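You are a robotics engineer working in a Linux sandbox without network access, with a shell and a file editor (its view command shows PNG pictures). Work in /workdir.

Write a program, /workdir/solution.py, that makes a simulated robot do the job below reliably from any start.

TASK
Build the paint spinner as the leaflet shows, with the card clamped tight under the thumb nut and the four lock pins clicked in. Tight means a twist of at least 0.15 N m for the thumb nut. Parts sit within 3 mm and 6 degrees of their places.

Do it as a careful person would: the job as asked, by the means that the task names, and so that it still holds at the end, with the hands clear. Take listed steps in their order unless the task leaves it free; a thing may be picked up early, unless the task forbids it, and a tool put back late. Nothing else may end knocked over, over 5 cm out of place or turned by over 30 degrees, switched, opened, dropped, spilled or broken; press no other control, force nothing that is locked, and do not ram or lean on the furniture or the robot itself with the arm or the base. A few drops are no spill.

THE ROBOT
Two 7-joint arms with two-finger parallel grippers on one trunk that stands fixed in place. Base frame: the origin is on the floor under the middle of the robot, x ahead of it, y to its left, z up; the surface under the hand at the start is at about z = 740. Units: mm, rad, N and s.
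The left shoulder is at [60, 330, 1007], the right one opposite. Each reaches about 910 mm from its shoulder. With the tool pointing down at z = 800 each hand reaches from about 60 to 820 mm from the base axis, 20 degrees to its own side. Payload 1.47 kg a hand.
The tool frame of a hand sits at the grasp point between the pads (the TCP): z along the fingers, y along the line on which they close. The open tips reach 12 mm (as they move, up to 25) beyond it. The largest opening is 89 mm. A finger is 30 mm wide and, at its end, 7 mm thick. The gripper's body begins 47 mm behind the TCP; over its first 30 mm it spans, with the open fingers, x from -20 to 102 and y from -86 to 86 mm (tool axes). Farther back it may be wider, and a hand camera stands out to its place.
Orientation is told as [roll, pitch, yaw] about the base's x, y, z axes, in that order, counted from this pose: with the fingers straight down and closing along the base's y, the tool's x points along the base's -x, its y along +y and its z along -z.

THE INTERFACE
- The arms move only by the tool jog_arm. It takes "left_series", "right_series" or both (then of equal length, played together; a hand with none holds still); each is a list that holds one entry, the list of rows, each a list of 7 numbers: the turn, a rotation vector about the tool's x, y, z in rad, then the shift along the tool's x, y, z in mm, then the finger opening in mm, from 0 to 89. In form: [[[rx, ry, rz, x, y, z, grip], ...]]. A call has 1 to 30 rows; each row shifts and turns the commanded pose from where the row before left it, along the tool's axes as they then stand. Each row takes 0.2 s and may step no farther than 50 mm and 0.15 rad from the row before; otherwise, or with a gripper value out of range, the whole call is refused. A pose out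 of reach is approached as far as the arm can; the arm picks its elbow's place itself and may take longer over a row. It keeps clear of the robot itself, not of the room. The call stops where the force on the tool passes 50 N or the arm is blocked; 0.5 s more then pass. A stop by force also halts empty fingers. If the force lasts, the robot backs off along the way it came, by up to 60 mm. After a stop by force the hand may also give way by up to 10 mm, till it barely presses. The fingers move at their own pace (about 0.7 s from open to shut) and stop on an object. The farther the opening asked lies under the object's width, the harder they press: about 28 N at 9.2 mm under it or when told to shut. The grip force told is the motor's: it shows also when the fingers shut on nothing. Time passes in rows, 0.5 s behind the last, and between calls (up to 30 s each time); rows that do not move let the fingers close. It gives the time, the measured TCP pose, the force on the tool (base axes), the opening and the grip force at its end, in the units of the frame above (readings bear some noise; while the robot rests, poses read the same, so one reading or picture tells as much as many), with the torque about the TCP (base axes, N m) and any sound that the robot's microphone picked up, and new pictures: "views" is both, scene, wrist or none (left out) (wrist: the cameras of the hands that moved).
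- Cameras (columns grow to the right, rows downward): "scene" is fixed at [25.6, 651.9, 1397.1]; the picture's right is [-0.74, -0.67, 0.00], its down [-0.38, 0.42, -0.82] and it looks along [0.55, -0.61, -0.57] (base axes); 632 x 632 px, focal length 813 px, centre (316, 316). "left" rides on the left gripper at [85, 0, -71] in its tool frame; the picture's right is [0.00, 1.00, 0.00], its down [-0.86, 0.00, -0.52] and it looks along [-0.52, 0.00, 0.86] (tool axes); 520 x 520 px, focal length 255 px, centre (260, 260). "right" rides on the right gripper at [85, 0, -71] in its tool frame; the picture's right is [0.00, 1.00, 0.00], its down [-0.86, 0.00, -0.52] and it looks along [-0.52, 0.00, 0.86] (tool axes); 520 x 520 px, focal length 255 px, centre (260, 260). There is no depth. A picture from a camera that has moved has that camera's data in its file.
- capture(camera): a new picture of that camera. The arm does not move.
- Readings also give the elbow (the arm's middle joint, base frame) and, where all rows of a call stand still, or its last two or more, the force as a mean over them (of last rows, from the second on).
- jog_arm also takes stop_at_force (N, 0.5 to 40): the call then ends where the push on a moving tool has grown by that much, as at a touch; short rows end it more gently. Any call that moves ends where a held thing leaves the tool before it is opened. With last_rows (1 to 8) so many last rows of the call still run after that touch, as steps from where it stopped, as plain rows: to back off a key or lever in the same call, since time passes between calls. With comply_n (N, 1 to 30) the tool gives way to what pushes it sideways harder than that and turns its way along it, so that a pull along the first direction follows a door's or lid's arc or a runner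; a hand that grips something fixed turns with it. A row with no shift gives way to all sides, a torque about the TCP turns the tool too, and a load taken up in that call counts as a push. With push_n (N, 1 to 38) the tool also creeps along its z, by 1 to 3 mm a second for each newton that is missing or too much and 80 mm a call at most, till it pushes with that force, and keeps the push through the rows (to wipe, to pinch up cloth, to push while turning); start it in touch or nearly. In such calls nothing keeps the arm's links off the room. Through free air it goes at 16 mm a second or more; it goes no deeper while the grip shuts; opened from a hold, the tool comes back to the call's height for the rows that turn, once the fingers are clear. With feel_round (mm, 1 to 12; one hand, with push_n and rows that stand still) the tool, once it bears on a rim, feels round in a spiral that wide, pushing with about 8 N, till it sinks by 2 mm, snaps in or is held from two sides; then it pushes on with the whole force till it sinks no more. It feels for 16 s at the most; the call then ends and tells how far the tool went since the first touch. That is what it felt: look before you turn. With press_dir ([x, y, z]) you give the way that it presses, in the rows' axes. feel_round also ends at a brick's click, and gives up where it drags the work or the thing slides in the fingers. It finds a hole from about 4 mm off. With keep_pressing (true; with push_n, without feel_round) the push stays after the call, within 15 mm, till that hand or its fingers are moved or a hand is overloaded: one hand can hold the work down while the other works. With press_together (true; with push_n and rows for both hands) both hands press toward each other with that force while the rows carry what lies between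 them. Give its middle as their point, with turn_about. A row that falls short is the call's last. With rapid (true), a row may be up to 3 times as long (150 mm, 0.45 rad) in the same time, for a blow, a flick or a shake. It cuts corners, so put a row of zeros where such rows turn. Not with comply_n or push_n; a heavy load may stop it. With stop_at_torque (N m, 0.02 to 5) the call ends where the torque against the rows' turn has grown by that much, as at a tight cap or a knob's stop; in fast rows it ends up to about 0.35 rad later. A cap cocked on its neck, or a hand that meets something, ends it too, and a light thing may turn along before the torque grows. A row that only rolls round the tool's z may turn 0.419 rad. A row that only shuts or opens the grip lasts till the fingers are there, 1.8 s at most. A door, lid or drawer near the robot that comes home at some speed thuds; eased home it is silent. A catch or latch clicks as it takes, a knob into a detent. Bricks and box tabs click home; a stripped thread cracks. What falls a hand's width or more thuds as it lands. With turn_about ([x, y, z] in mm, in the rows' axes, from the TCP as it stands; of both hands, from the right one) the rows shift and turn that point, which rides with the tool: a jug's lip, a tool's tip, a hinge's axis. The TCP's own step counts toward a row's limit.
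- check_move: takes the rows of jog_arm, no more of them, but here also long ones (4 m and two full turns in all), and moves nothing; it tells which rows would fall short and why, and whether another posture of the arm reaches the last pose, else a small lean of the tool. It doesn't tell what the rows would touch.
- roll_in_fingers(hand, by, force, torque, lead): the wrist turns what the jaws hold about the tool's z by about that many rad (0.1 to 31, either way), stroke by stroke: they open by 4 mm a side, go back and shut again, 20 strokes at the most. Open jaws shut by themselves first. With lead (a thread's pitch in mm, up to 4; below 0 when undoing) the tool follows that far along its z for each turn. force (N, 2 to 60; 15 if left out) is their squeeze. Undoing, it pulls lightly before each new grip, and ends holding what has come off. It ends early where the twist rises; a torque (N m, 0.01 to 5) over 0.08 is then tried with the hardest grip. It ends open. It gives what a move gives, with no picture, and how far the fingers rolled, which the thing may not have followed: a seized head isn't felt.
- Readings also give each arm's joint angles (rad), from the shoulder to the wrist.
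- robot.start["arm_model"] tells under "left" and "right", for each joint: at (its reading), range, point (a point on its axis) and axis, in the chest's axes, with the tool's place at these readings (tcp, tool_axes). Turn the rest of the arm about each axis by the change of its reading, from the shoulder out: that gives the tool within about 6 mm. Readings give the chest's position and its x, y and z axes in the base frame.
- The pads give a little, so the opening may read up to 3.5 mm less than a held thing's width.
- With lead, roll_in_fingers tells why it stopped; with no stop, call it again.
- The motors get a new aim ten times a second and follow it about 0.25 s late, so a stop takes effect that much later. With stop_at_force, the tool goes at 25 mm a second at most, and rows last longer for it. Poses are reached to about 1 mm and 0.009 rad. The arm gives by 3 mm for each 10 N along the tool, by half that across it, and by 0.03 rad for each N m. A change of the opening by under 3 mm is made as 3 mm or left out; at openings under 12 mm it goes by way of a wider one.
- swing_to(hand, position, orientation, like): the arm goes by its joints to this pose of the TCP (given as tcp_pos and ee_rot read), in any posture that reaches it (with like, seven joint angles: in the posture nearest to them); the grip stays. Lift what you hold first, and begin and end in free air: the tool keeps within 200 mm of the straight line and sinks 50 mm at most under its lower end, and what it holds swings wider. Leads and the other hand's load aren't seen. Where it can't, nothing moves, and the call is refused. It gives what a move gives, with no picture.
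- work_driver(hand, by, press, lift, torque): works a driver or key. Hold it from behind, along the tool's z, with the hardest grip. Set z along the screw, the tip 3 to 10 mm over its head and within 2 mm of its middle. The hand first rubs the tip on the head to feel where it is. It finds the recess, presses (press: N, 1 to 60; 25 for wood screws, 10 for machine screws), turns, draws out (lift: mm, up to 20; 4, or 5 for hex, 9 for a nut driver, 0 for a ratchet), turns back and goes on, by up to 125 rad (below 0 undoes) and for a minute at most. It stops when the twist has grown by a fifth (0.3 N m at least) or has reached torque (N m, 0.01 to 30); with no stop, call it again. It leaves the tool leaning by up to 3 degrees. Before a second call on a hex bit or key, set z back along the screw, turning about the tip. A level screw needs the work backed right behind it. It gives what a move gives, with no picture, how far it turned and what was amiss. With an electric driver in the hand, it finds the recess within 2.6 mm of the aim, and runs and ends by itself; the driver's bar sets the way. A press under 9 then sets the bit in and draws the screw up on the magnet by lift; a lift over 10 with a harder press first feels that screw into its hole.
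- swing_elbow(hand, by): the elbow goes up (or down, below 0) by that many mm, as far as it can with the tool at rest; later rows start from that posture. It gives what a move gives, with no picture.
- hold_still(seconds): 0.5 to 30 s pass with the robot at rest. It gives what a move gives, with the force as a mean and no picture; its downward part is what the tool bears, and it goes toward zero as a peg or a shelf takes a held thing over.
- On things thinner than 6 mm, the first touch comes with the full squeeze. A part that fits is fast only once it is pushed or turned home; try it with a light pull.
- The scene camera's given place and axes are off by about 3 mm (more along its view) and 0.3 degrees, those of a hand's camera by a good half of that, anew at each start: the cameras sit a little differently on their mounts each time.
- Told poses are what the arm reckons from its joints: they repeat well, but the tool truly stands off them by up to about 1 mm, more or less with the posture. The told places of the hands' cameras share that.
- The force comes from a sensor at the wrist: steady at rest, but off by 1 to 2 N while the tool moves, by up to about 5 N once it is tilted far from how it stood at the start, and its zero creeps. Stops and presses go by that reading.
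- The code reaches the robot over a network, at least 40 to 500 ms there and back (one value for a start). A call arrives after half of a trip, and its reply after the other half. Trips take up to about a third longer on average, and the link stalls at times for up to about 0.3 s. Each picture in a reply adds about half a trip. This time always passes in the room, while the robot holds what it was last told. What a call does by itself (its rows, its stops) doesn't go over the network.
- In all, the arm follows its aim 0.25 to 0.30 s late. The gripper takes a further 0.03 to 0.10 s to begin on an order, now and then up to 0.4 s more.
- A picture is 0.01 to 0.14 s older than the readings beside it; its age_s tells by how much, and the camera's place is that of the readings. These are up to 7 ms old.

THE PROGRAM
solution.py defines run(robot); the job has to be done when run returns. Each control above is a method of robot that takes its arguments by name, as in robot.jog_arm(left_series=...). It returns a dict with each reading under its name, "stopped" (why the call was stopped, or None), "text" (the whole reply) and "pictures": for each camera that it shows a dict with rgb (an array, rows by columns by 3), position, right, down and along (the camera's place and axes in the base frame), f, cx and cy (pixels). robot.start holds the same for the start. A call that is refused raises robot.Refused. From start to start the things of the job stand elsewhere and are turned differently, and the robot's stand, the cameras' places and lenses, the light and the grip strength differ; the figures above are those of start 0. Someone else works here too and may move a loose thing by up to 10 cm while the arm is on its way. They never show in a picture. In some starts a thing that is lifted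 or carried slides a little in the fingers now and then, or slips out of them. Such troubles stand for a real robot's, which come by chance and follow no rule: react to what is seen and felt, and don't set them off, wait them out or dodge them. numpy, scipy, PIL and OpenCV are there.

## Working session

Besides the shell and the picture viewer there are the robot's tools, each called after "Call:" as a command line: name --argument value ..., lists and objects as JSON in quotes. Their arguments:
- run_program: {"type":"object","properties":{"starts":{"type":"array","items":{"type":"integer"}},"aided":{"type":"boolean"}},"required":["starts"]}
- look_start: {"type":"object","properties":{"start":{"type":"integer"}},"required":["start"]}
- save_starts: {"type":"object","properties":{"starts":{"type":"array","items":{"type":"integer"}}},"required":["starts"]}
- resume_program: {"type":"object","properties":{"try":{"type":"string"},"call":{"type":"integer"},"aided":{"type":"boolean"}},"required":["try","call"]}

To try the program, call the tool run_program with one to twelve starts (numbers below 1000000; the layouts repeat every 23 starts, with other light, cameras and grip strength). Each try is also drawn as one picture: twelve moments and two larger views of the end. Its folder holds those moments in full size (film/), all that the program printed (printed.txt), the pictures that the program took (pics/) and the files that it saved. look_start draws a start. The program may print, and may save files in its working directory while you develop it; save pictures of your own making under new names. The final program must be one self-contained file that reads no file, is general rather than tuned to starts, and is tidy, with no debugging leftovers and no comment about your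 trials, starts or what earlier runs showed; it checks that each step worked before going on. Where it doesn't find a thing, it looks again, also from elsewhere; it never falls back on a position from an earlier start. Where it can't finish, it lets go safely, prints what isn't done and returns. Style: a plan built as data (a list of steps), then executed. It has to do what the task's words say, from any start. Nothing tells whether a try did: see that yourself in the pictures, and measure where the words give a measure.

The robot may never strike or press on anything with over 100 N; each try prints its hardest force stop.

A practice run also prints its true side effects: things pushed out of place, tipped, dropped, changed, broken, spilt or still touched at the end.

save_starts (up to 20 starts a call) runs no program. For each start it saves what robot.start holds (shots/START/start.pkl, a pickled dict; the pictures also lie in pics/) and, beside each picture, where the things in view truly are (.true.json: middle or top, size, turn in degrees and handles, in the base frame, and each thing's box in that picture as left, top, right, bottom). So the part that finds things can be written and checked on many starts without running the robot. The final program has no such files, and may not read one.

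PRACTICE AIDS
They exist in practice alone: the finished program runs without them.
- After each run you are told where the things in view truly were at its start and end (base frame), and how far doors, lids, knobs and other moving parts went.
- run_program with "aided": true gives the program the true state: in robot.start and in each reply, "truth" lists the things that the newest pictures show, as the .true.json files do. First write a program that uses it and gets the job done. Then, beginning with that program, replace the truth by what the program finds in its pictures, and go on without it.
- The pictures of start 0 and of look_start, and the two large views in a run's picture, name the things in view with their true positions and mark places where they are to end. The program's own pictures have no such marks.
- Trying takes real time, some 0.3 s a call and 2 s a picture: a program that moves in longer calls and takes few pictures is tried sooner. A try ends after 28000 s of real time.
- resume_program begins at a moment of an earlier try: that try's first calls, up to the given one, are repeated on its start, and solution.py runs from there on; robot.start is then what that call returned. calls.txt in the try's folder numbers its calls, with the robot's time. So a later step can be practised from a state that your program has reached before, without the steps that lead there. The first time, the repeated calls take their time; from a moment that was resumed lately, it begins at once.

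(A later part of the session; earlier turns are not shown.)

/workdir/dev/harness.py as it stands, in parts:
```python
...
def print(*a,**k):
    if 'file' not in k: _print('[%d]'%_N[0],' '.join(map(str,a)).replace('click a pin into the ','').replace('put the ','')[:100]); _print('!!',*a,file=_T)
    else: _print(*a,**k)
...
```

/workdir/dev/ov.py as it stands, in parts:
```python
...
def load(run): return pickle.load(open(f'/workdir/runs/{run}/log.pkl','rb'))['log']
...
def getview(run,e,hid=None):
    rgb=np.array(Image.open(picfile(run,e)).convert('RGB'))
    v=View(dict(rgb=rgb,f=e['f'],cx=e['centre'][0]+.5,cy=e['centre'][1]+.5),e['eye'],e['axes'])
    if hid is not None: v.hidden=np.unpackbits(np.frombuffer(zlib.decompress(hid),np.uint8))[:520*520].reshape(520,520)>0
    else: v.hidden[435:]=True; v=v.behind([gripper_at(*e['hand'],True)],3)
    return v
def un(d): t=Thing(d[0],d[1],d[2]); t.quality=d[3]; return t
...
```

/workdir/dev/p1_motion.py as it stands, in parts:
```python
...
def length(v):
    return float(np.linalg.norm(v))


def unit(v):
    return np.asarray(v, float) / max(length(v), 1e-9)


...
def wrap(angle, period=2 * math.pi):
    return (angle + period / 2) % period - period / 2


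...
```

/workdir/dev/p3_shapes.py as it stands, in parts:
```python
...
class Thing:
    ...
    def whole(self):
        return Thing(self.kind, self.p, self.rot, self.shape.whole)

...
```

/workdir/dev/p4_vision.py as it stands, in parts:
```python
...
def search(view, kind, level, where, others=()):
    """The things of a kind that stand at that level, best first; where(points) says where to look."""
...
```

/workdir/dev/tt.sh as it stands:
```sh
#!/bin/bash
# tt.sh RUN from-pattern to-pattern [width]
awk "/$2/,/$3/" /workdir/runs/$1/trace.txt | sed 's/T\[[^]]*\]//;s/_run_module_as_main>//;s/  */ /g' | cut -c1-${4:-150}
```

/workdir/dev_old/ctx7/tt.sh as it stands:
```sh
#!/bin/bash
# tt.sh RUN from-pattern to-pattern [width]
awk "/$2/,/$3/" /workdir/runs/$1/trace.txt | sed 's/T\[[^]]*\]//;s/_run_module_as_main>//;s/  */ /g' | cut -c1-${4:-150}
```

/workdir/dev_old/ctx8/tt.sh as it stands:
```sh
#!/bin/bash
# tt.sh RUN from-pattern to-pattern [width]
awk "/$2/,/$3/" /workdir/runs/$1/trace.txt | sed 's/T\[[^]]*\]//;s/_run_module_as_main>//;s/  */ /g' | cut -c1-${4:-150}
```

```bash
cd /workdir; dev/tt.sh 043_start26 "== STEP 9" "== end 9" 190 | sed 's/ q\[.*\]//' | awk '!/genexpr/ || (++n%4==1)'; grep -h "fit mismatch" runs/043_*/trace.txt | sed 's/.*moved//' | awk '{printf "%s | ", $0; if(NR%2==0) print ""}' | sed 's/tilt 0.0//g;s/  */ /g' | cut -c1-200
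```

```text
== STEP 9 put the splash collar on the tub (call 322)
 323 528s l travel>swing_over>follow p[562.4 146.1 950.4] w0.0 F[-0.4 0.2 -2.1] 
 324 530s l travel>swing_over>swing p[500.1 420.2 959.7] w0.0 F[ 0.3 -0.6 -0.2] 
 325 532s l park>travel>follow p[500.1 420.3 959.8] w0.0 F[ 0.2 -0.4 -0.1] 
 326 535s r take>travel>follow p[ 622.7 -196.5 823.3] w22.4 F[-0.5 0.2 0.7] 
 look #44 call 328 right
 fit measure collar p[ 658.45 -141.03 740. ] moved [0.77 0.11 0. ] turned 0.1 tilt 0.0 q0.81 err [0.5 1. 0.4] tilt0 dyaw 0.3
 fit measure collar p[ 658.45 -141.03 740. ] moved [-0.08 0.08 0. ] turned 0.1 tilt 0.0 q0.81 err [0.4 1. 0.3] tilt0 dyaw 0.3
 329 538s r take_for>take>settle p[ 624.2 -196.4 823.2] w22.4 F[-0.4 0.1 0.5] 
 330 540s r seat>take_for>take p[ 623.8 -195.5 785.4] w22.4 F[-0.3 0.1 0.9] 
 331 541s r take_for>take>settle p[ 623.5 -195.6 786.4] w22.4 F[-0.3 0. 0.8] 
 332 542s r take_for>take>settle p[ 623.7 -195.9 785.2] w22.4 F[-1. 0.5 0.5] 
 333 543s r take_for>take>settle p[ 624.8 -195.5 786.4] w22.4 F[-0.3 0.1 0.6] 
 334 544s r take_for>take>set_grip p[ 624.7 -195.6 786.3] w5.3 F[-0.5 -0.1 0.7] 
 look #45 call 336 right
 fit note_load collar p[ 658.51 -140.73 740. ] moved [-0.11 0.01 0. ] turned 0.0 tilt 0.0 q0.88 err [ 0.5 0.3 -0.6] tilt0 dyaw 0.3
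 fit note_load collar p[ 658.24 -141.51 741.35] moved [-0.39 -0.76 1.35] turned 0.5 tilt 0.2 q0.98 err [ 0.3 -0.5 0.7] tilt0 dyaw 0.8
 337 547s r take_for>take>shift p[ 624.8 -196. 808.5] w5.3 F[-0.7 0.3 0.2] 
 338 551s r seat>travel>follow p[559.1 116. 884.5] w4.8 F[-0.7 0.2 0.6] 
 look #46 call 340 right
 fit <genexpr> collar p[559.17 179.94 835.84] moved [ 0.02 -0.15 -2.25] turned 0.0 tilt 0.2 q0.49 err [-0.9 0.9 0.2] tilt0 dyaw -2.9
 fit follow_spinner tub p[560.79 50.51 762. ] moved [ 0.03 -0.31 0. ] turned 0.1 tilt 0.0 q0.50 err [-0.2 -0.5 0. ] tilt0 dyaw 0.7
 341 554s r seat>travel>follow p[561.1 -13.5 886.4] w4.8 F[-0.4 0.1 0. ] 
 342 556s r seat p[560.6 -13.4 849.3] w4.8 F[-0.3 0. 0.3] 
 look #47 call 344 right
 fit <genexpr> collar p[559.71 50.64 800.44] moved [ 0.01 -0.35 -0.12] turned 0.0 tilt 0.2 q0.58 err [-0.4 0.6 -0.2] tilt0 dyaw -2.4
 345 558s r seat>lower_in>settle p[561.8 -13.7 843.7] w4.8 F[-0.5 -0.1 0.1] 
 346 562s r seat>lower_in>shift p[561.7 -13.4 836. ] w4.8 F[-0.5 -0.2 0.2] 
 347 564s r seat>lower_in>shift p[561.8 -13.2 835.5] w4.8 F[-0.7 0. 0.8] stopped in row 4 (right hand): F; 
 348 565s r seat>let_go>set_grip p[561.8 -13.2 835.5] w14.8 F[-0.6 0. 0.7] 
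 349 567s r seat>let_go>shift p[562. -13.9 879.9] w14.8 F[-0.3 -0.1 0.2] 
 look #48 call 351 right
 fit confirm collar p[562.58 50.19 787.42] moved [ 1.78 -0.32 0.42] turned 2.8 tilt 0.6 q0.76 err [ 0.4 -0.7 0.8] tilt0 dyaw 0.4
 fit confirm collar p[562.27 50.52 787. ] moved [-0.3 0.33 0. ] turned 2.7 tilt 0.0 q0.73 err [ 0.3 -0.5 0.4] tilt0 dyaw 0.4
== end 9 ok=True call 351 t=568 real 49
 [-0.08 0.28 0. ] turned 0.3 q0.42 err [0. 0.7 0. ] tilt0 dyaw 0.2 | [0.05 0.98 0. ] turned 0.1 q0.50 err [0.7 0.1 0. ] tilt0 dyaw 0.5 | 
 [-0.18 -0.53 0. ] turned 0.1 q0.55 err [-1.5 -0.1 0. ] tilt0 dyaw 0.5 | [-0.48 0.24 0. ] turned 0.1 q0.63 err [-0.4 -0.2 0. ] tilt0 dyaw 0.7 | 
 [0.37 0.32 0. ] turned 1.0 q0.42 err [0.8 0. 0. ] tilt0 dyaw 0.3 | [-0.11 0.79 0. ] turned 0.2 q0.34 err [-0.1 0.9 0. ] tilt0 dyaw 0.4 | 
 [-0.04 -0.17 0. ] turned 0.1 q0.59 err [-1.4 0.1 0. ] tilt0 dyaw -0.3 | [-0.97 0.29 0. ] turned 0.4 q0.65 err [-0.3 0.5 0. ] tilt0 dyaw 0.7 | 
 [-0.7 0.09 0. ] turned 3.0 q0.41 err [-0.3 -0.7 0. ] tilt0 dyaw -0.3 | [0.67 0.04 0. ] turned 3.5 q0.42 err [ 0. -0.7 0. ] tilt0 dyaw -0.1 | 
 [-1.17 0.7 0. ] turned 1.1 q0.43 err [-0.2 -0.4 0. ] tilt0 dyaw 0.1 | [-0.49 0.14 0. ] turned 0.1 q0.40 err [-0.2 0.4 0. ] tilt0 dyaw 0.5 | 
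 [-0.45 -0.2 0. ] turned 0.3 q0.57 err [-0.5 0.3 0. ] tilt0 dyaw 0.4 | [-0.69 0.49 0. ] turned 0.2 q0.63 err [-0.3 0.7 0. ] tilt0 dyaw 0.6 | 
 [ 0.25 -0.76 0. ] turned 0.1 q0.43 err [1.3 0.8 0. ] tilt0 dyaw -0.1 | [0.1 0.17 0. ] turned 0.0 q0.42 err [ 1.7 -1.8 0. ] tilt0 dyaw -0.0 | 
 [-0.73 -0.5 0. ] turned 0.3 q0.61 err [0.1 0.7 0. ] tilt0 dyaw -0.5 | [-0.22 0.16 0. ] turned 0.1 q0.55 err [ 0.1 -2. 0. ] tilt0 dyaw -0.5 | 
 [-0.05 -0.37 0. ] turned 0.1 q0.43 err [-0.5 -0.8 0. ] tilt0 dyaw 0.3 | [-0.11 0.21 0. ] turned 0.2 q0.40 err [ 1.1 -0.4 0. ] tilt0 dyaw -0.6 | 
 [-0.56 -0.34 0. ] turned 0.2 q0.66 err [-0.6 -1.2 0. ] tilt0 dyaw -0.9 | [-0.68 0.22 0. ] turned 0.3 q0.65 err [-0. 0.4 0. ] tilt0 dyaw 0.3 | 
 [-0.3 0.53 0. ] turned 0.6 q0.44 err [-0.7 -0.5 0. ] tilt0 dyaw -0.2 | [0.13 0.07 0. ] turned 0.0 q0.45 err [0.3 0.1 0. ] tilt0 dyaw -0.1 | 
 [-1.85 -0.57 0. ] turned 0.6 q0.66 err [-1.2 -1.9 0. ] tilt0 dyaw -1.4 | [-0.9 0.22 0. ] turned 0.4 q0.58 err [-1.5 -0.1 0. ] tilt0 dyaw 0.7 | 
 [-0.05 -0.27 0. ] turned 0.1 q0.47 err [0.1 0.8 0. ] tilt0 dyaw -0.4 | [-0.09 0.51 0. ] turned 0.1 q0.39 err [ 0.2 -0.2 0. ] tilt0 dyaw 0.0 | 
 [-0.32 -0.25 0. ] turned 0.2 q0.66 err [-0.7 1. 0. ] tilt0 dyaw -0.7 | [-0.67 0.5 0. ] turned 0.4 q0.57 err [-0.7 1.2 0. ] tilt0 dyaw 0.3 | 
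 [-0.21 0.52 0. ] turned 0.2 q0.53 err [-0.3 -0.3 0. ] tilt0 dyaw 0.2 | [-0.33 0.95 0. ] turned 0.3 q0.41 err [ 0.1 -0.5 0. ] tilt0 dyaw 0.1 | 
 [-0.89 0.34 0. ] turned 0.4 q0.64 err [-1.5 -0.5 0. ] tilt0 dyaw -0.1 | [-0.95 0.63 0. ] turned 0.0 q0.69 err [-1.1 -0.8 0. ] tilt0 dyaw -0.4 | 
```

```bash
cd /workdir; grep -H "left the tool\|slipped out" runs/0[2-4]*/trace.txt | grep -v "^[^ ]*!! .*was stopped" | sed 's/runs.//;s/.trace.txt//;s/T\[[^]]*\]//;s/ q\[[^]]*\]//;s/  */ /g' | cut -c1-170; sed -n 60,179p dev/p3_shapes.py
```

```text
031_start1: 442 646s r put_aside>set_down>travel p[ 595.5 -266.8 877.4] w0.0 F[-0.4 -0.8 0.4] heard: thud | stopped in row 10 (right hand): the held thing left the tool; 
031_start10: 60 99s l _run_module_as_main>seat>travel p[599.5 336.6 834.6] w0.0 F[0.3 0.6 0.5] stopped in row 4 (left hand): the held thing left the tool; the commanded p
031_start4: 239 360s r _run_module_as_main>seat>travel p[610.5 -81.8 867. ] w0.0 F[-0.5 0.4 0.1] stopped in row 12 (right hand): the held thing left the tool; the command
033_start10: 130 217s l seat>take>shift p[480.7 371.9 806.2] w0.0 F[ 0.1 -0.1 -0.2] stopped in row 3 (left hand): the held thing left the tool; the commanded pose is now 
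033_start10:!! put the platter on the bearing: the platter slipped out of the fingers
033_start10: 145 240s l seat>travel>follow p[483.4 369.1 808. ] w0.0 F[ 0.5 -0.4 -0.1] stopped in row 1 (left hand): the held thing left the tool; the commanded pose is n
033_start14: 318 493s r seat>travel>follow p[ 596.5 -504.5 898.7] w0.0 F[ 0.3 -0.3 -0.3] stopped in row 5 (right hand): the held thing left the tool; the commanded pose i
033_start14: 447 698s l pass_pin>travel>follow p[490.7 24.9 917.1] w0.0 F[-0.2 1.4 0.8] heard: thud | stopped in row 11 (left hand): the held thing left the tool; the com
033_start15: 60 82s l seat>travel>follow p[664.7 182.5 860.7] w0.0 F[-0.1 0.2 -0.4] stopped in row 9 (left hand): the held thing left the tool; the commanded pose is now 
033_start15: 126 174s l seat>travel>follow p[501.4 199.8 845.3] w0.0 F[ 0. 0.1 -0.1] stopped in row 4 (left hand): the held thing left the tool; the commanded pose is now
033_start15: 526 793s r pass_pin>travel>follow p[545.1 -75.5 882.5] w0.0 F[-0.6 0.3 -0.7] heard: thud | stopped in row 27 (right hand): the held thing left the tool; the 
033_start9: 498 723s r pass_pin>travel>follow p[487.7 95.5 853.7] w0.0 F[0. 0.2 1. ] stopped in row 10 (right hand): the held thing left the tool; the commanded pose is n
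036_start22: 39 61s r set_down>travel>follow p[647.7 -3.5 848.5] w0.0 F[-1. 0.3 0.9] stopped in row 4 (right hand): the held thing left the tool; the commanded pose is no
038_start31: 100 146s l seat>travel>follow p[632.7 270.6 819. ] w0.0 F[ 0.1 -0.2 0.3] stopped in row 7 (left hand): the held thing left the tool; the commanded pose is no
038_start32: 41 57s r set_down>travel>follow p[555.4 -8.7 820.8] w0.0 F[ 0. -0.2 0.2] stopped in row 7 (right hand): the held thing left the tool; the commanded pose is n
038_start32: 103 151s l seat>travel>follow p[525.3 129.7 834.9] w0.0 F[-0.2 -0.1 0.5] stopped in row 8 (left hand): the held thing left the tool; the commanded pose is no
038_start32: 127 188s l set_down>travel>follow p[467.1 280.1 815. ] w0.0 F[-0.3 0.1 -0.2] stopped in row 11 (left hand): the held thing left the tool; the commanded pose 
038_start32: 383 530s l set_down>travel>follow p[628.7 456.6 813.1] w0.0 F[-0.4 0. 0.2] stopped in row 9 (left hand): the held thing left the tool; the commanded pose is 
038_start40: 402 627s r pass_pin>travel>follow p[ 680.7 -324.1 827.7] w0.0 F[ 1. 0. -0.1] stopped in row 4 (right hand): the held thing left the tool; the commanded pose 
039_start40: 403 629s r pass_pin>travel>follow p[ 681.3 -323.8 827.4] w0.0 F[ 1.1 0.6 -0.3] stopped in row 4 (right hand): the held thing left the tool; the commanded pos
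043_start24: 121 186s r seat>travel>follow p[ 483.5 -407.7 790.1] w0.0 F[ 0.1 -0.1 -0.1] stopped in row 1 (right hand): the held thing left the tool; the commanded pose i
043_start26:!! stand the base there: the base slipped out of the fingers

def gripper_boxes(opening):
    """The gripper with its camera and wrist in the tool frame, as x, y and z ranges."""
    end, gap = tip_reach(opening), opening / 2
    finger = [(-15, 15, gap, gap + 7, end - 42, end),
              (-8, 8, gap, gap + 13, end - 42, end - 7),
              (-18, 18, gap, gap + 22, end - 54, end - 36),
              (-18, 18, 8, gap + 36, -50, end - 52),
              (-20, 20, 8, 52 + 0.4 * opening, -80, end - 60)]
    boxes = finger + [(x0, x1, -y1, -y0, z0, z1) for x0, x1, y0, y1, z0, z1 in finger]
    return np.array(boxes + [(-30, 30, -50, 50, -85, -47), (-38, 38, -54, 54, -150, -70),
                             (-58, 0, -17, 17, -125, -82), (30, 80, -10, 10, -140, -85),
                             (72, 112, -17, 17, -102, -64), (-48, 48, -48, 48, -330, -140)], float)


@functools.lru_cache(maxsize=None)
def gripper_points(opening):
    """Points all over the gripper's surface, in the tool frame."""
    faces = []
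    for ranges in gripper_boxes(opening):
        ticks = [np.linspace(a, b, math.ceil((b - a) / 6) + 1) for a, b in ranges.reshape(3, 2)]
        grid = np.stack(np.meshgrid(*ticks), axis=-1)
        outside = np.ones(grid.shape[:3], bool)
        outside[1:-1, 1:-1, 1:-1] = False
        faces.append(grid[outside])
    return np.vstack(faces)


class Shape:
    """Convex solids of one colour; period is the turn after which they look the same.

    bulk are the solids that take up room, where these are not just those that show in the colour;
    rough is how far the true outline strays from the solids'.
    """

    def __init__(self, colour, solids, period=None, bulk=(), rough=0.0):
        self.colour, self.period, self.rough = colour, period, rough
        self.corners = np.vstack(solids)
        cuts = np.cumsum([0] + [len(solid) for solid in solids])
        self.solids = [slice(a, b) for a, b in zip(cuts, cuts[1:])]
        self.top = self.corners[:, 2].max()
        self.middle = (self.corners[:, 2].min() + self.top) / 2
        self.radius = np.hypot(*self.corners[:, :2].T).max()
        self.whole = Shape(colour, bulk) if bulk else self


HOLE_RADIUS = 80.9
PIN_HEAD, PIN_SHANK = 11.3, 10.0
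PIN = [prism(circle(6.55, 16), -PIN_HEAD, 0),
       np.vstack([prism(circle(2.45, 12), 0, 8.6), prism(circle(1.8, 12), 8.6, PIN_SHANK)])]
SPINDLE = prism(circle(4, 12), 34, 56)
BEARING = [prism(circle(12, 24), 0, 10)]
BEARING_TOP = ring(circle(11.7, 24), circle(4.3, 24), 9.5, 10)
BEARING_UPPER_RIM = ring(circle(12, 24), circle(11.5, 24), 0, 10)[10:16]
NUT = [prism(circle(15.4, 24), 0.5, 14.5)]
SHAPES = {
    "leaflet": Shape("pale", [np.vstack([box(-96, -94, -210, 210, 0, 1),
                                         box(38, 40, -210, 210, 264, 265)])], 2 * math.pi,
                     [box(-97 + 9.6 * i, 97, -210, 210, 0, 19 * (i + 1)) for i in range(14)]),
    "tub": Shape("teal", ring(circle(66.05, 48), circle(63, 48), 0, 30) + lugs(24, 30) +
                 ring(circle(65, 24), square(19, 24), 0, 4.5), QUARTER),
    "collar": Shape("yellow", ring(circle(66.2, 48), circle(62.8, 48), 5.5, 38.7) + lugs(5.5, 9.3) +
                    ring(circle(63, 48), circle(59.6, 48), 0, 7), QUARTER),
    "card": Shape("white", ring(circle(51.5), circle(6.3), 0, 1.2)),
    "base": Shape("pale", [np.vstack([prism(circle(59.6), 13, 13.2), prism(circle(50.3), 14, 22)]),
                           prism(circle(18, 12), 22, 34)],
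                  bulk=[np.vstack([prism(circle(60), 0, 13.2), prism(circle(50.3), 14, 22)]),
                        box(-18, 18, -18, 18, 22, 34), SPINDLE]),
    "platter": Shape("black", [prism(circle(49.6), 14.6, 16.6)],
                     bulk=[prism(circle(10, 12), 0, 15), prism(circle(49.6), 14.6, 16.6),
                           prism(circle(6, 12), 16, 34)]),
    "pin holder": Shape("wood", [box(-72.3, 72.3, -19.5, 19.5, 0, 16)], math.pi),
    "platter rest": Shape("wood", [prism(circle(34.6), 0, 8.2), prism(circle(3, 8), 8, 18)]),
    "card rest": Shape("wood", [prism(circle(39), 0, 18)]),
    "nut": Shape("red", NUT, rough=0.8),
    "nut on edge": Shape("red", on_edge(NUT, 15.7, 15), math.pi, rough=0.8),
    "pin": Shape("blue", [solid @ turn(vec(0, QUARTER, 0)).T for solid in PIN], 2 * math.pi),
    "standing pin": Shape("blue", [solid + PIN_HEAD * UP for solid in PIN]),
    "bearing": Shape("pale", BEARING_TOP, bulk=BEARING),
    "bearing on edge": Shape("grey", on_edge(BEARING_UPPER_RIM, 12, 10), math.pi, on_edge(BEARING, 12, 10)),
    "bearing from close by": Shape("grey", BEARING_TOP),
    "boss": Shape("grey", [np.vstack([box(-18, 18, -18, 18, 32, 32), box(-16, 16, -16, 16, 34, 34)])],
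                  QUARTER),
}


class Thing:
    """A shape at a pose; p is the middle of its foot, or of a pin's shoulder."""

    def __init__(self, kind, p, rot=None, shape=None):
        self.kind, self.shape = kind, shape or SHAPES[kind]
        self.p = np.array(p, float)
        self.rot = np.eye(3) if rot is None else rot
        self.quality = 0.0

    @property
    def yaw(self):
        return azimuth_of(self.rot[:, 0])

    @property
    def tilt(self):
        return math.acos(min(1.0, self.rot[2, 2]))

    def at(self, p, rot=None):
        return Thing(self.kind, p, self.rot if rot is None else rot, self.shape)

    def whole(self):
        return Thing(self.kind, self.p, self.rot, self.shape.whole)

    def corners(self):
        return self.shape.corners @ self.rot.T + self.p

    def distance(self, p):
        return length((self.p - p)[:2])


def gripper_at(p, rot, opening, own=False):
    """A gripper as a thing that hides others; its own camera sees only the fingers."""
    boxes = gripper_boxes(opening)[:10 if own else None]
    return Thing("gripper", p, rot, Shape("dark", [box(*ranges) for ranges in boxes]))
```

```bash
cd /workdir; mkdir -p dev_old/ctx9; cp dev/p*.py dev_old/ctx9/; cd dev; cat > x9.py <<'EOF'
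# qualities of upset detections (true and false) in logged views
from ov import *
import glob
for run in ['042_start32','043_start24','038_start32','038_start24','031_start4']:
    fs=glob.glob(f'/workdir/runs/{run}/log.pkl')
    if not fs: print('no',run); continue
    L=load(run)
    for k,e in enumerate(L):
        if e['by'][-1] not in('overlook','look_over','<listcomp>') and e['by'][0] not in ('overlook','look_over'): continue
        try: v=getview(run,e)
        except Exception as x: print(run,k,'no pic'); continue
        for kind in ('bearing on edge','nut on edge','standing pin'):
            for t in search(v,kind,740.,lambda p:((p[...,:2]>(380,-610))&(p[...,:2]<(850,550))).all(axis=-1)):
                tr=[(x['name'],x['tilt']) for x in (e['truth'] or []) if np.hypot(*(np.array(x['centre'][:2])-t.p[:2]))<15]
                if t.quality>0.3 and (not tr or kind.split()[0] in tr[0][0] ): print(run,k,e['by'][-1],kind,t.p.round(0),round(t.quality,2),tr)
EOF
ls ../runs | grep -c . ; ls ../runs | grep "^04[0-2]"; timeout 550 python3 x9.py | head -70
```

```text
111
040_start40
041_start8
042_start27
no 042_start32
043_start24 22 overlook bearing on edge [ 505. -139.  740.] 0.44 []
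043_start24 22 overlook bearing on edge [483. 536. 740.] 0.33 []
038_start32 7 overlook bearing on edge [496. 283. 740.] 0.38 [('thrust bearing', 0)]
038_start32 7 overlook bearing on edge [496. 283. 740.] 0.38 [('thrust bearing', 0)]
038_start32 8 overlook bearing on edge [498. 290. 740.] 0.52 [('thrust bearing', 0)]
038_start32 8 overlook bearing on edge [496. 287. 740.] 0.46 [('thrust bearing', 0)]
038_start32 8 overlook bearing on edge [496. 283. 740.] 0.43 [('thrust bearing', 0)]
038_start32 8 overlook bearing on edge [496. 288. 740.] 0.41 [('thrust bearing', 0)]
038_start32 8 overlook bearing on edge [496. 287. 740.] 0.4 [('thrust bearing', 0)]
038_start32 21 overlook bearing on edge [518. 187. 740.] 0.56 [('thrust bearing', 90)]
038_start32 23 overlook nut on edge [ 440. -326.  740.] 0.57 [('thumb nut', 0)]
038_start32 24 overlook bearing on edge [566.   7. 740.] 0.5 []
038_start32 24 overlook bearing on edge [561.   9. 740.] 0.44 []
038_start32 27 overlook bearing on edge [518. 187. 740.] 0.6 [('thrust bearing', 90)]
038_start32 29 overlook nut on edge [ 439. -326.  740.] 0.63 [('thumb nut', 0)]
038_start32 30 overlook bearing on edge [566.   6. 740.] 0.56 []
038_start32 34 overlook bearing on edge [516. 186. 740.] 0.75 [('thrust bearing', 90)]
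038_start32 34 overlook bearing on edge [516. 186. 740.] 0.75 [('thrust bearing', 90)]
038_start32 35 overlook bearing on edge [517. 186. 740.] 0.67 [('thrust bearing', 90)]
038_start32 37 overlook bearing on edge [519. 185. 740.] 0.68 [('thrust bearing', 90)]
038_start32 38 overlook bearing on edge [516. 186. 740.] 0.68 [('thrust bearing', 90)]
038_start32 39 overlook nut on edge [ 438. -328.  740.] 0.57 [('thumb nut', 0)]
038_start32 39 overlook nut on edge [ 499. -487.  740.] 0.45 []
038_start32 42 overlook bearing on edge [520. 184. 740.] 0.37 [('thrust bearing', 90)]
038_start32 42 overlook bearing on edge [520. 185. 740.] 0.36 [('thrust bearing', 90)]
038_start32 43 overlook nut on edge [ 439. -321.  740.] 0.82 [('thumb nut', 0)]
038_start32 47 overlook bearing on edge [516. 186. 740.] 0.59 [('thrust bearing', 90)]
038_start32 49 overlook nut on edge [ 440. -326.  740.] 0.57 [('thumb nut', 0)]
038_start32 50 overlook bearing on edge [561.   8. 740.] 0.5 []
038_start32 54 overlook bearing on edge [516. 186. 740.] 0.79 [('thrust bearing', 90)]
038_start32 54 overlook bearing on edge [516. 186. 740.] 0.78 [('thrust bearing', 90)]
038_start32 54 overlook bearing on edge [426. 107. 740.] 0.34 []
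038_start32 55 overlook bearing on edge [518. 186. 740.] 0.78 [('thrust bearing', 90)]
038_start32 57 overlook bearing on edge [519. 186. 740.] 0.67 [('thrust bearing', 90)]
038_start32 58 overlook bearing on edge [516. 186. 740.] 0.69 [('thrust bearing', 90)]
038_start32 59 overlook nut on edge [ 438. -329.  740.] 0.56 [('thumb nut', 0)]
038_start32 62 overlook bearing on edge [521. 185. 740.] 0.55 [('thrust bearing', 90)]
038_start32 62 overlook bearing on edge [521. 183. 740.] 0.34 [('thrust bearing', 90)]
038_start32 63 overlook nut on edge [ 439. -321.  740.] 0.82 [('thumb nut', 0)]
038_start32 67 overlook bearing on edge [517. 186. 740.] 0.66 [('thrust bearing', 90)]
038_start32 69 overlook nut on edge [ 439. -326.  740.] 0.62 [('thumb nut', 0)]
038_start32 74 overlook bearing on edge [516. 186. 740.] 0.73 [('thrust bearing', 90)]
038_start32 74 overlook bearing on edge [516. 186. 740.] 0.7 [('thrust bearing', 90)]
038_start32 74 overlook bearing on edge [424. 113. 740.] 0.4 []
038_start32 75 overlook bearing on edge [518. 186. 740.] 0.65 [('thrust bearing', 90)]
038_start32 77 overlook bearing on edge [519. 185. 740.] 0.55 [('thrust bearing', 90)]
038_start32 78 overlook bearing on edge [516. 186. 740.] 0.65 [('thrust bearing', 90)]
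038_start32 79 overlook nut on edge [ 438. -328.  740.] 0.51 [('thumb nut', 0)]
038_start32 79 overlook nut on edge [ 499. -485.  740.] 0.41 []
038_start32 79 overlook nut on edge [ 503. -503.  740.] 0.33 []
038_start32 82 overlook bearing on edge [521. 185. 740.] 0.43 [('thrust bearing', 90)]
038_start32 82 overlook bearing on edge [519. 185. 740.] 0.36 [('thrust bearing', 90)]
038_start32 83 overlook nut on edge [ 439. -321.  740.] 0.83 [('thumb nut', 0)]
031_start4 41 overlook bearing on edge [416.  82. 740.] 0.58 []
031_start4 41 overlook bearing on edge [416.  82. 740.] 0.58 []
031_start4 42 overlook bearing on edge [ 438. -116.  740.] 0.39 []
031_start4 42 overlook nut on edge [ 597. -140.  740.] 0.73 [('thumb nut', 0)]
```

```bash
cd /workdir/dev; cat > t_ring2.py <<'EOF'
from ov import *
import glob,sys
N={'tub':'drip tub','collar':'splash collar'}
rows=[]
for f in sorted(glob.glob('/workdir/runs/043_*/log.pkl')+glob.glob('/workdir/runs/038_*/log.pkl')):
    run=f.split('/')[-2]; L=load(run)
    for k,e in enumerate(L):
        F=[x for x in e['fits'] if x[3]=='<genexpr>' and x[0][0] in N]
        if not F: continue
        tr=[x for x in e['truth'] or [] if x['name']==N[F[0][0][0]]]
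        if not tr: continue
        tr=tr[0]; v=getview(run,e,F[0][2]); g=un(F[0][1])
        seen=max((un(x[0]) for x in F),key=lambda t:t.quality-0.01*length(t.p-g.p))
        side=e['hand'][1][:,1]; across=unit(np.cross(side,UP)); frame=np.c_[across,side,np.cross(across,side)]
        a=fit([v],seen,(3,1,2,0.01,0.03,0.05),(8,5,3,2,2),frame)
        def err(t):
            m=t.p+t.rot[:,2]*t.shape.whole.top/2; d=(m-tr['centre'])@frame
            return '%5.1f %5.1f %5.1f yaw %5.1f q%.2f'%(*d,math.degrees(wrap(t.yaw-rad(tr['yaw']),QUARTER)),t.quality)
        print(run[2:],k,g.kind[:3],err(seen),'|',err(a),'*' if a.quality>seen.quality+0.1 else '')
EOF
timeout 570 python3 t_ring2.py > ../tmp/ring2.txt; grep -c . ../tmp/ring2.txt; grep '\*' ../tmp/ring2.txt; echo; awk '{y=$8<0?-$8:$8; if(y>1.0) print}' ../tmp/ring2.txt | grep -v '\*'; awk '{a+=$4*$4;b+=$8*$8;c+=$11*$11;d+=$15*$15;n++} END{print sqrt(a/n),sqrt(b/n),sqrt(c/n),sqrt(d/n)}' ../tmp/ring2.txt
```

```text
78
8_start27 6 tub   0.1   0.2   0.6 yaw   0.2 q0.55 |   0.8  -0.1  -0.7 yaw  -0.2 q0.66 *
8_start31 14 tub  -1.1   1.2   2.5 yaw  -3.3 q0.26 |  -0.0   1.3  -0.3 yaw  -0.2 q0.58 *
8_start40 44 col   1.0   0.3  -0.5 yaw  -0.1 q0.79 |   1.1   0.4  -0.3 yaw   0.2 q0.95 *
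8_start42 53 col  -0.6   0.4  -0.8 yaw   0.4 q0.45 |   0.0   0.1   0.1 yaw  -0.1 q0.86 *
3_start26 46 col   0.9  -1.0  -0.0 yaw  -2.9 q0.53 |   0.1  -0.3   0.8 yaw   0.0 q0.83 *
3_start26 47 col   0.3  -0.6  -0.2 yaw  -2.4 q0.58 |  -0.8   0.1   1.0 yaw   0.6 q0.85 *
3_start29 13 tub  -1.3  -0.4   2.0 yaw  -1.9 q0.36 |  -0.2  -0.2   0.2 yaw   0.8 q0.59 *
3_start33 16 tub   1.3   0.5  -1.0 yaw   1.2 q0.46 |   0.7   0.1  -0.0 yaw   0.2 q0.63 *

3_start36 11 tub   0.4   1.0   0.2 yaw   1.2 q0.57 |   0.4   0.4   0.9 yaw   0.4 q0.64 
0.642411 0.761746 0.65457 0.406833
```

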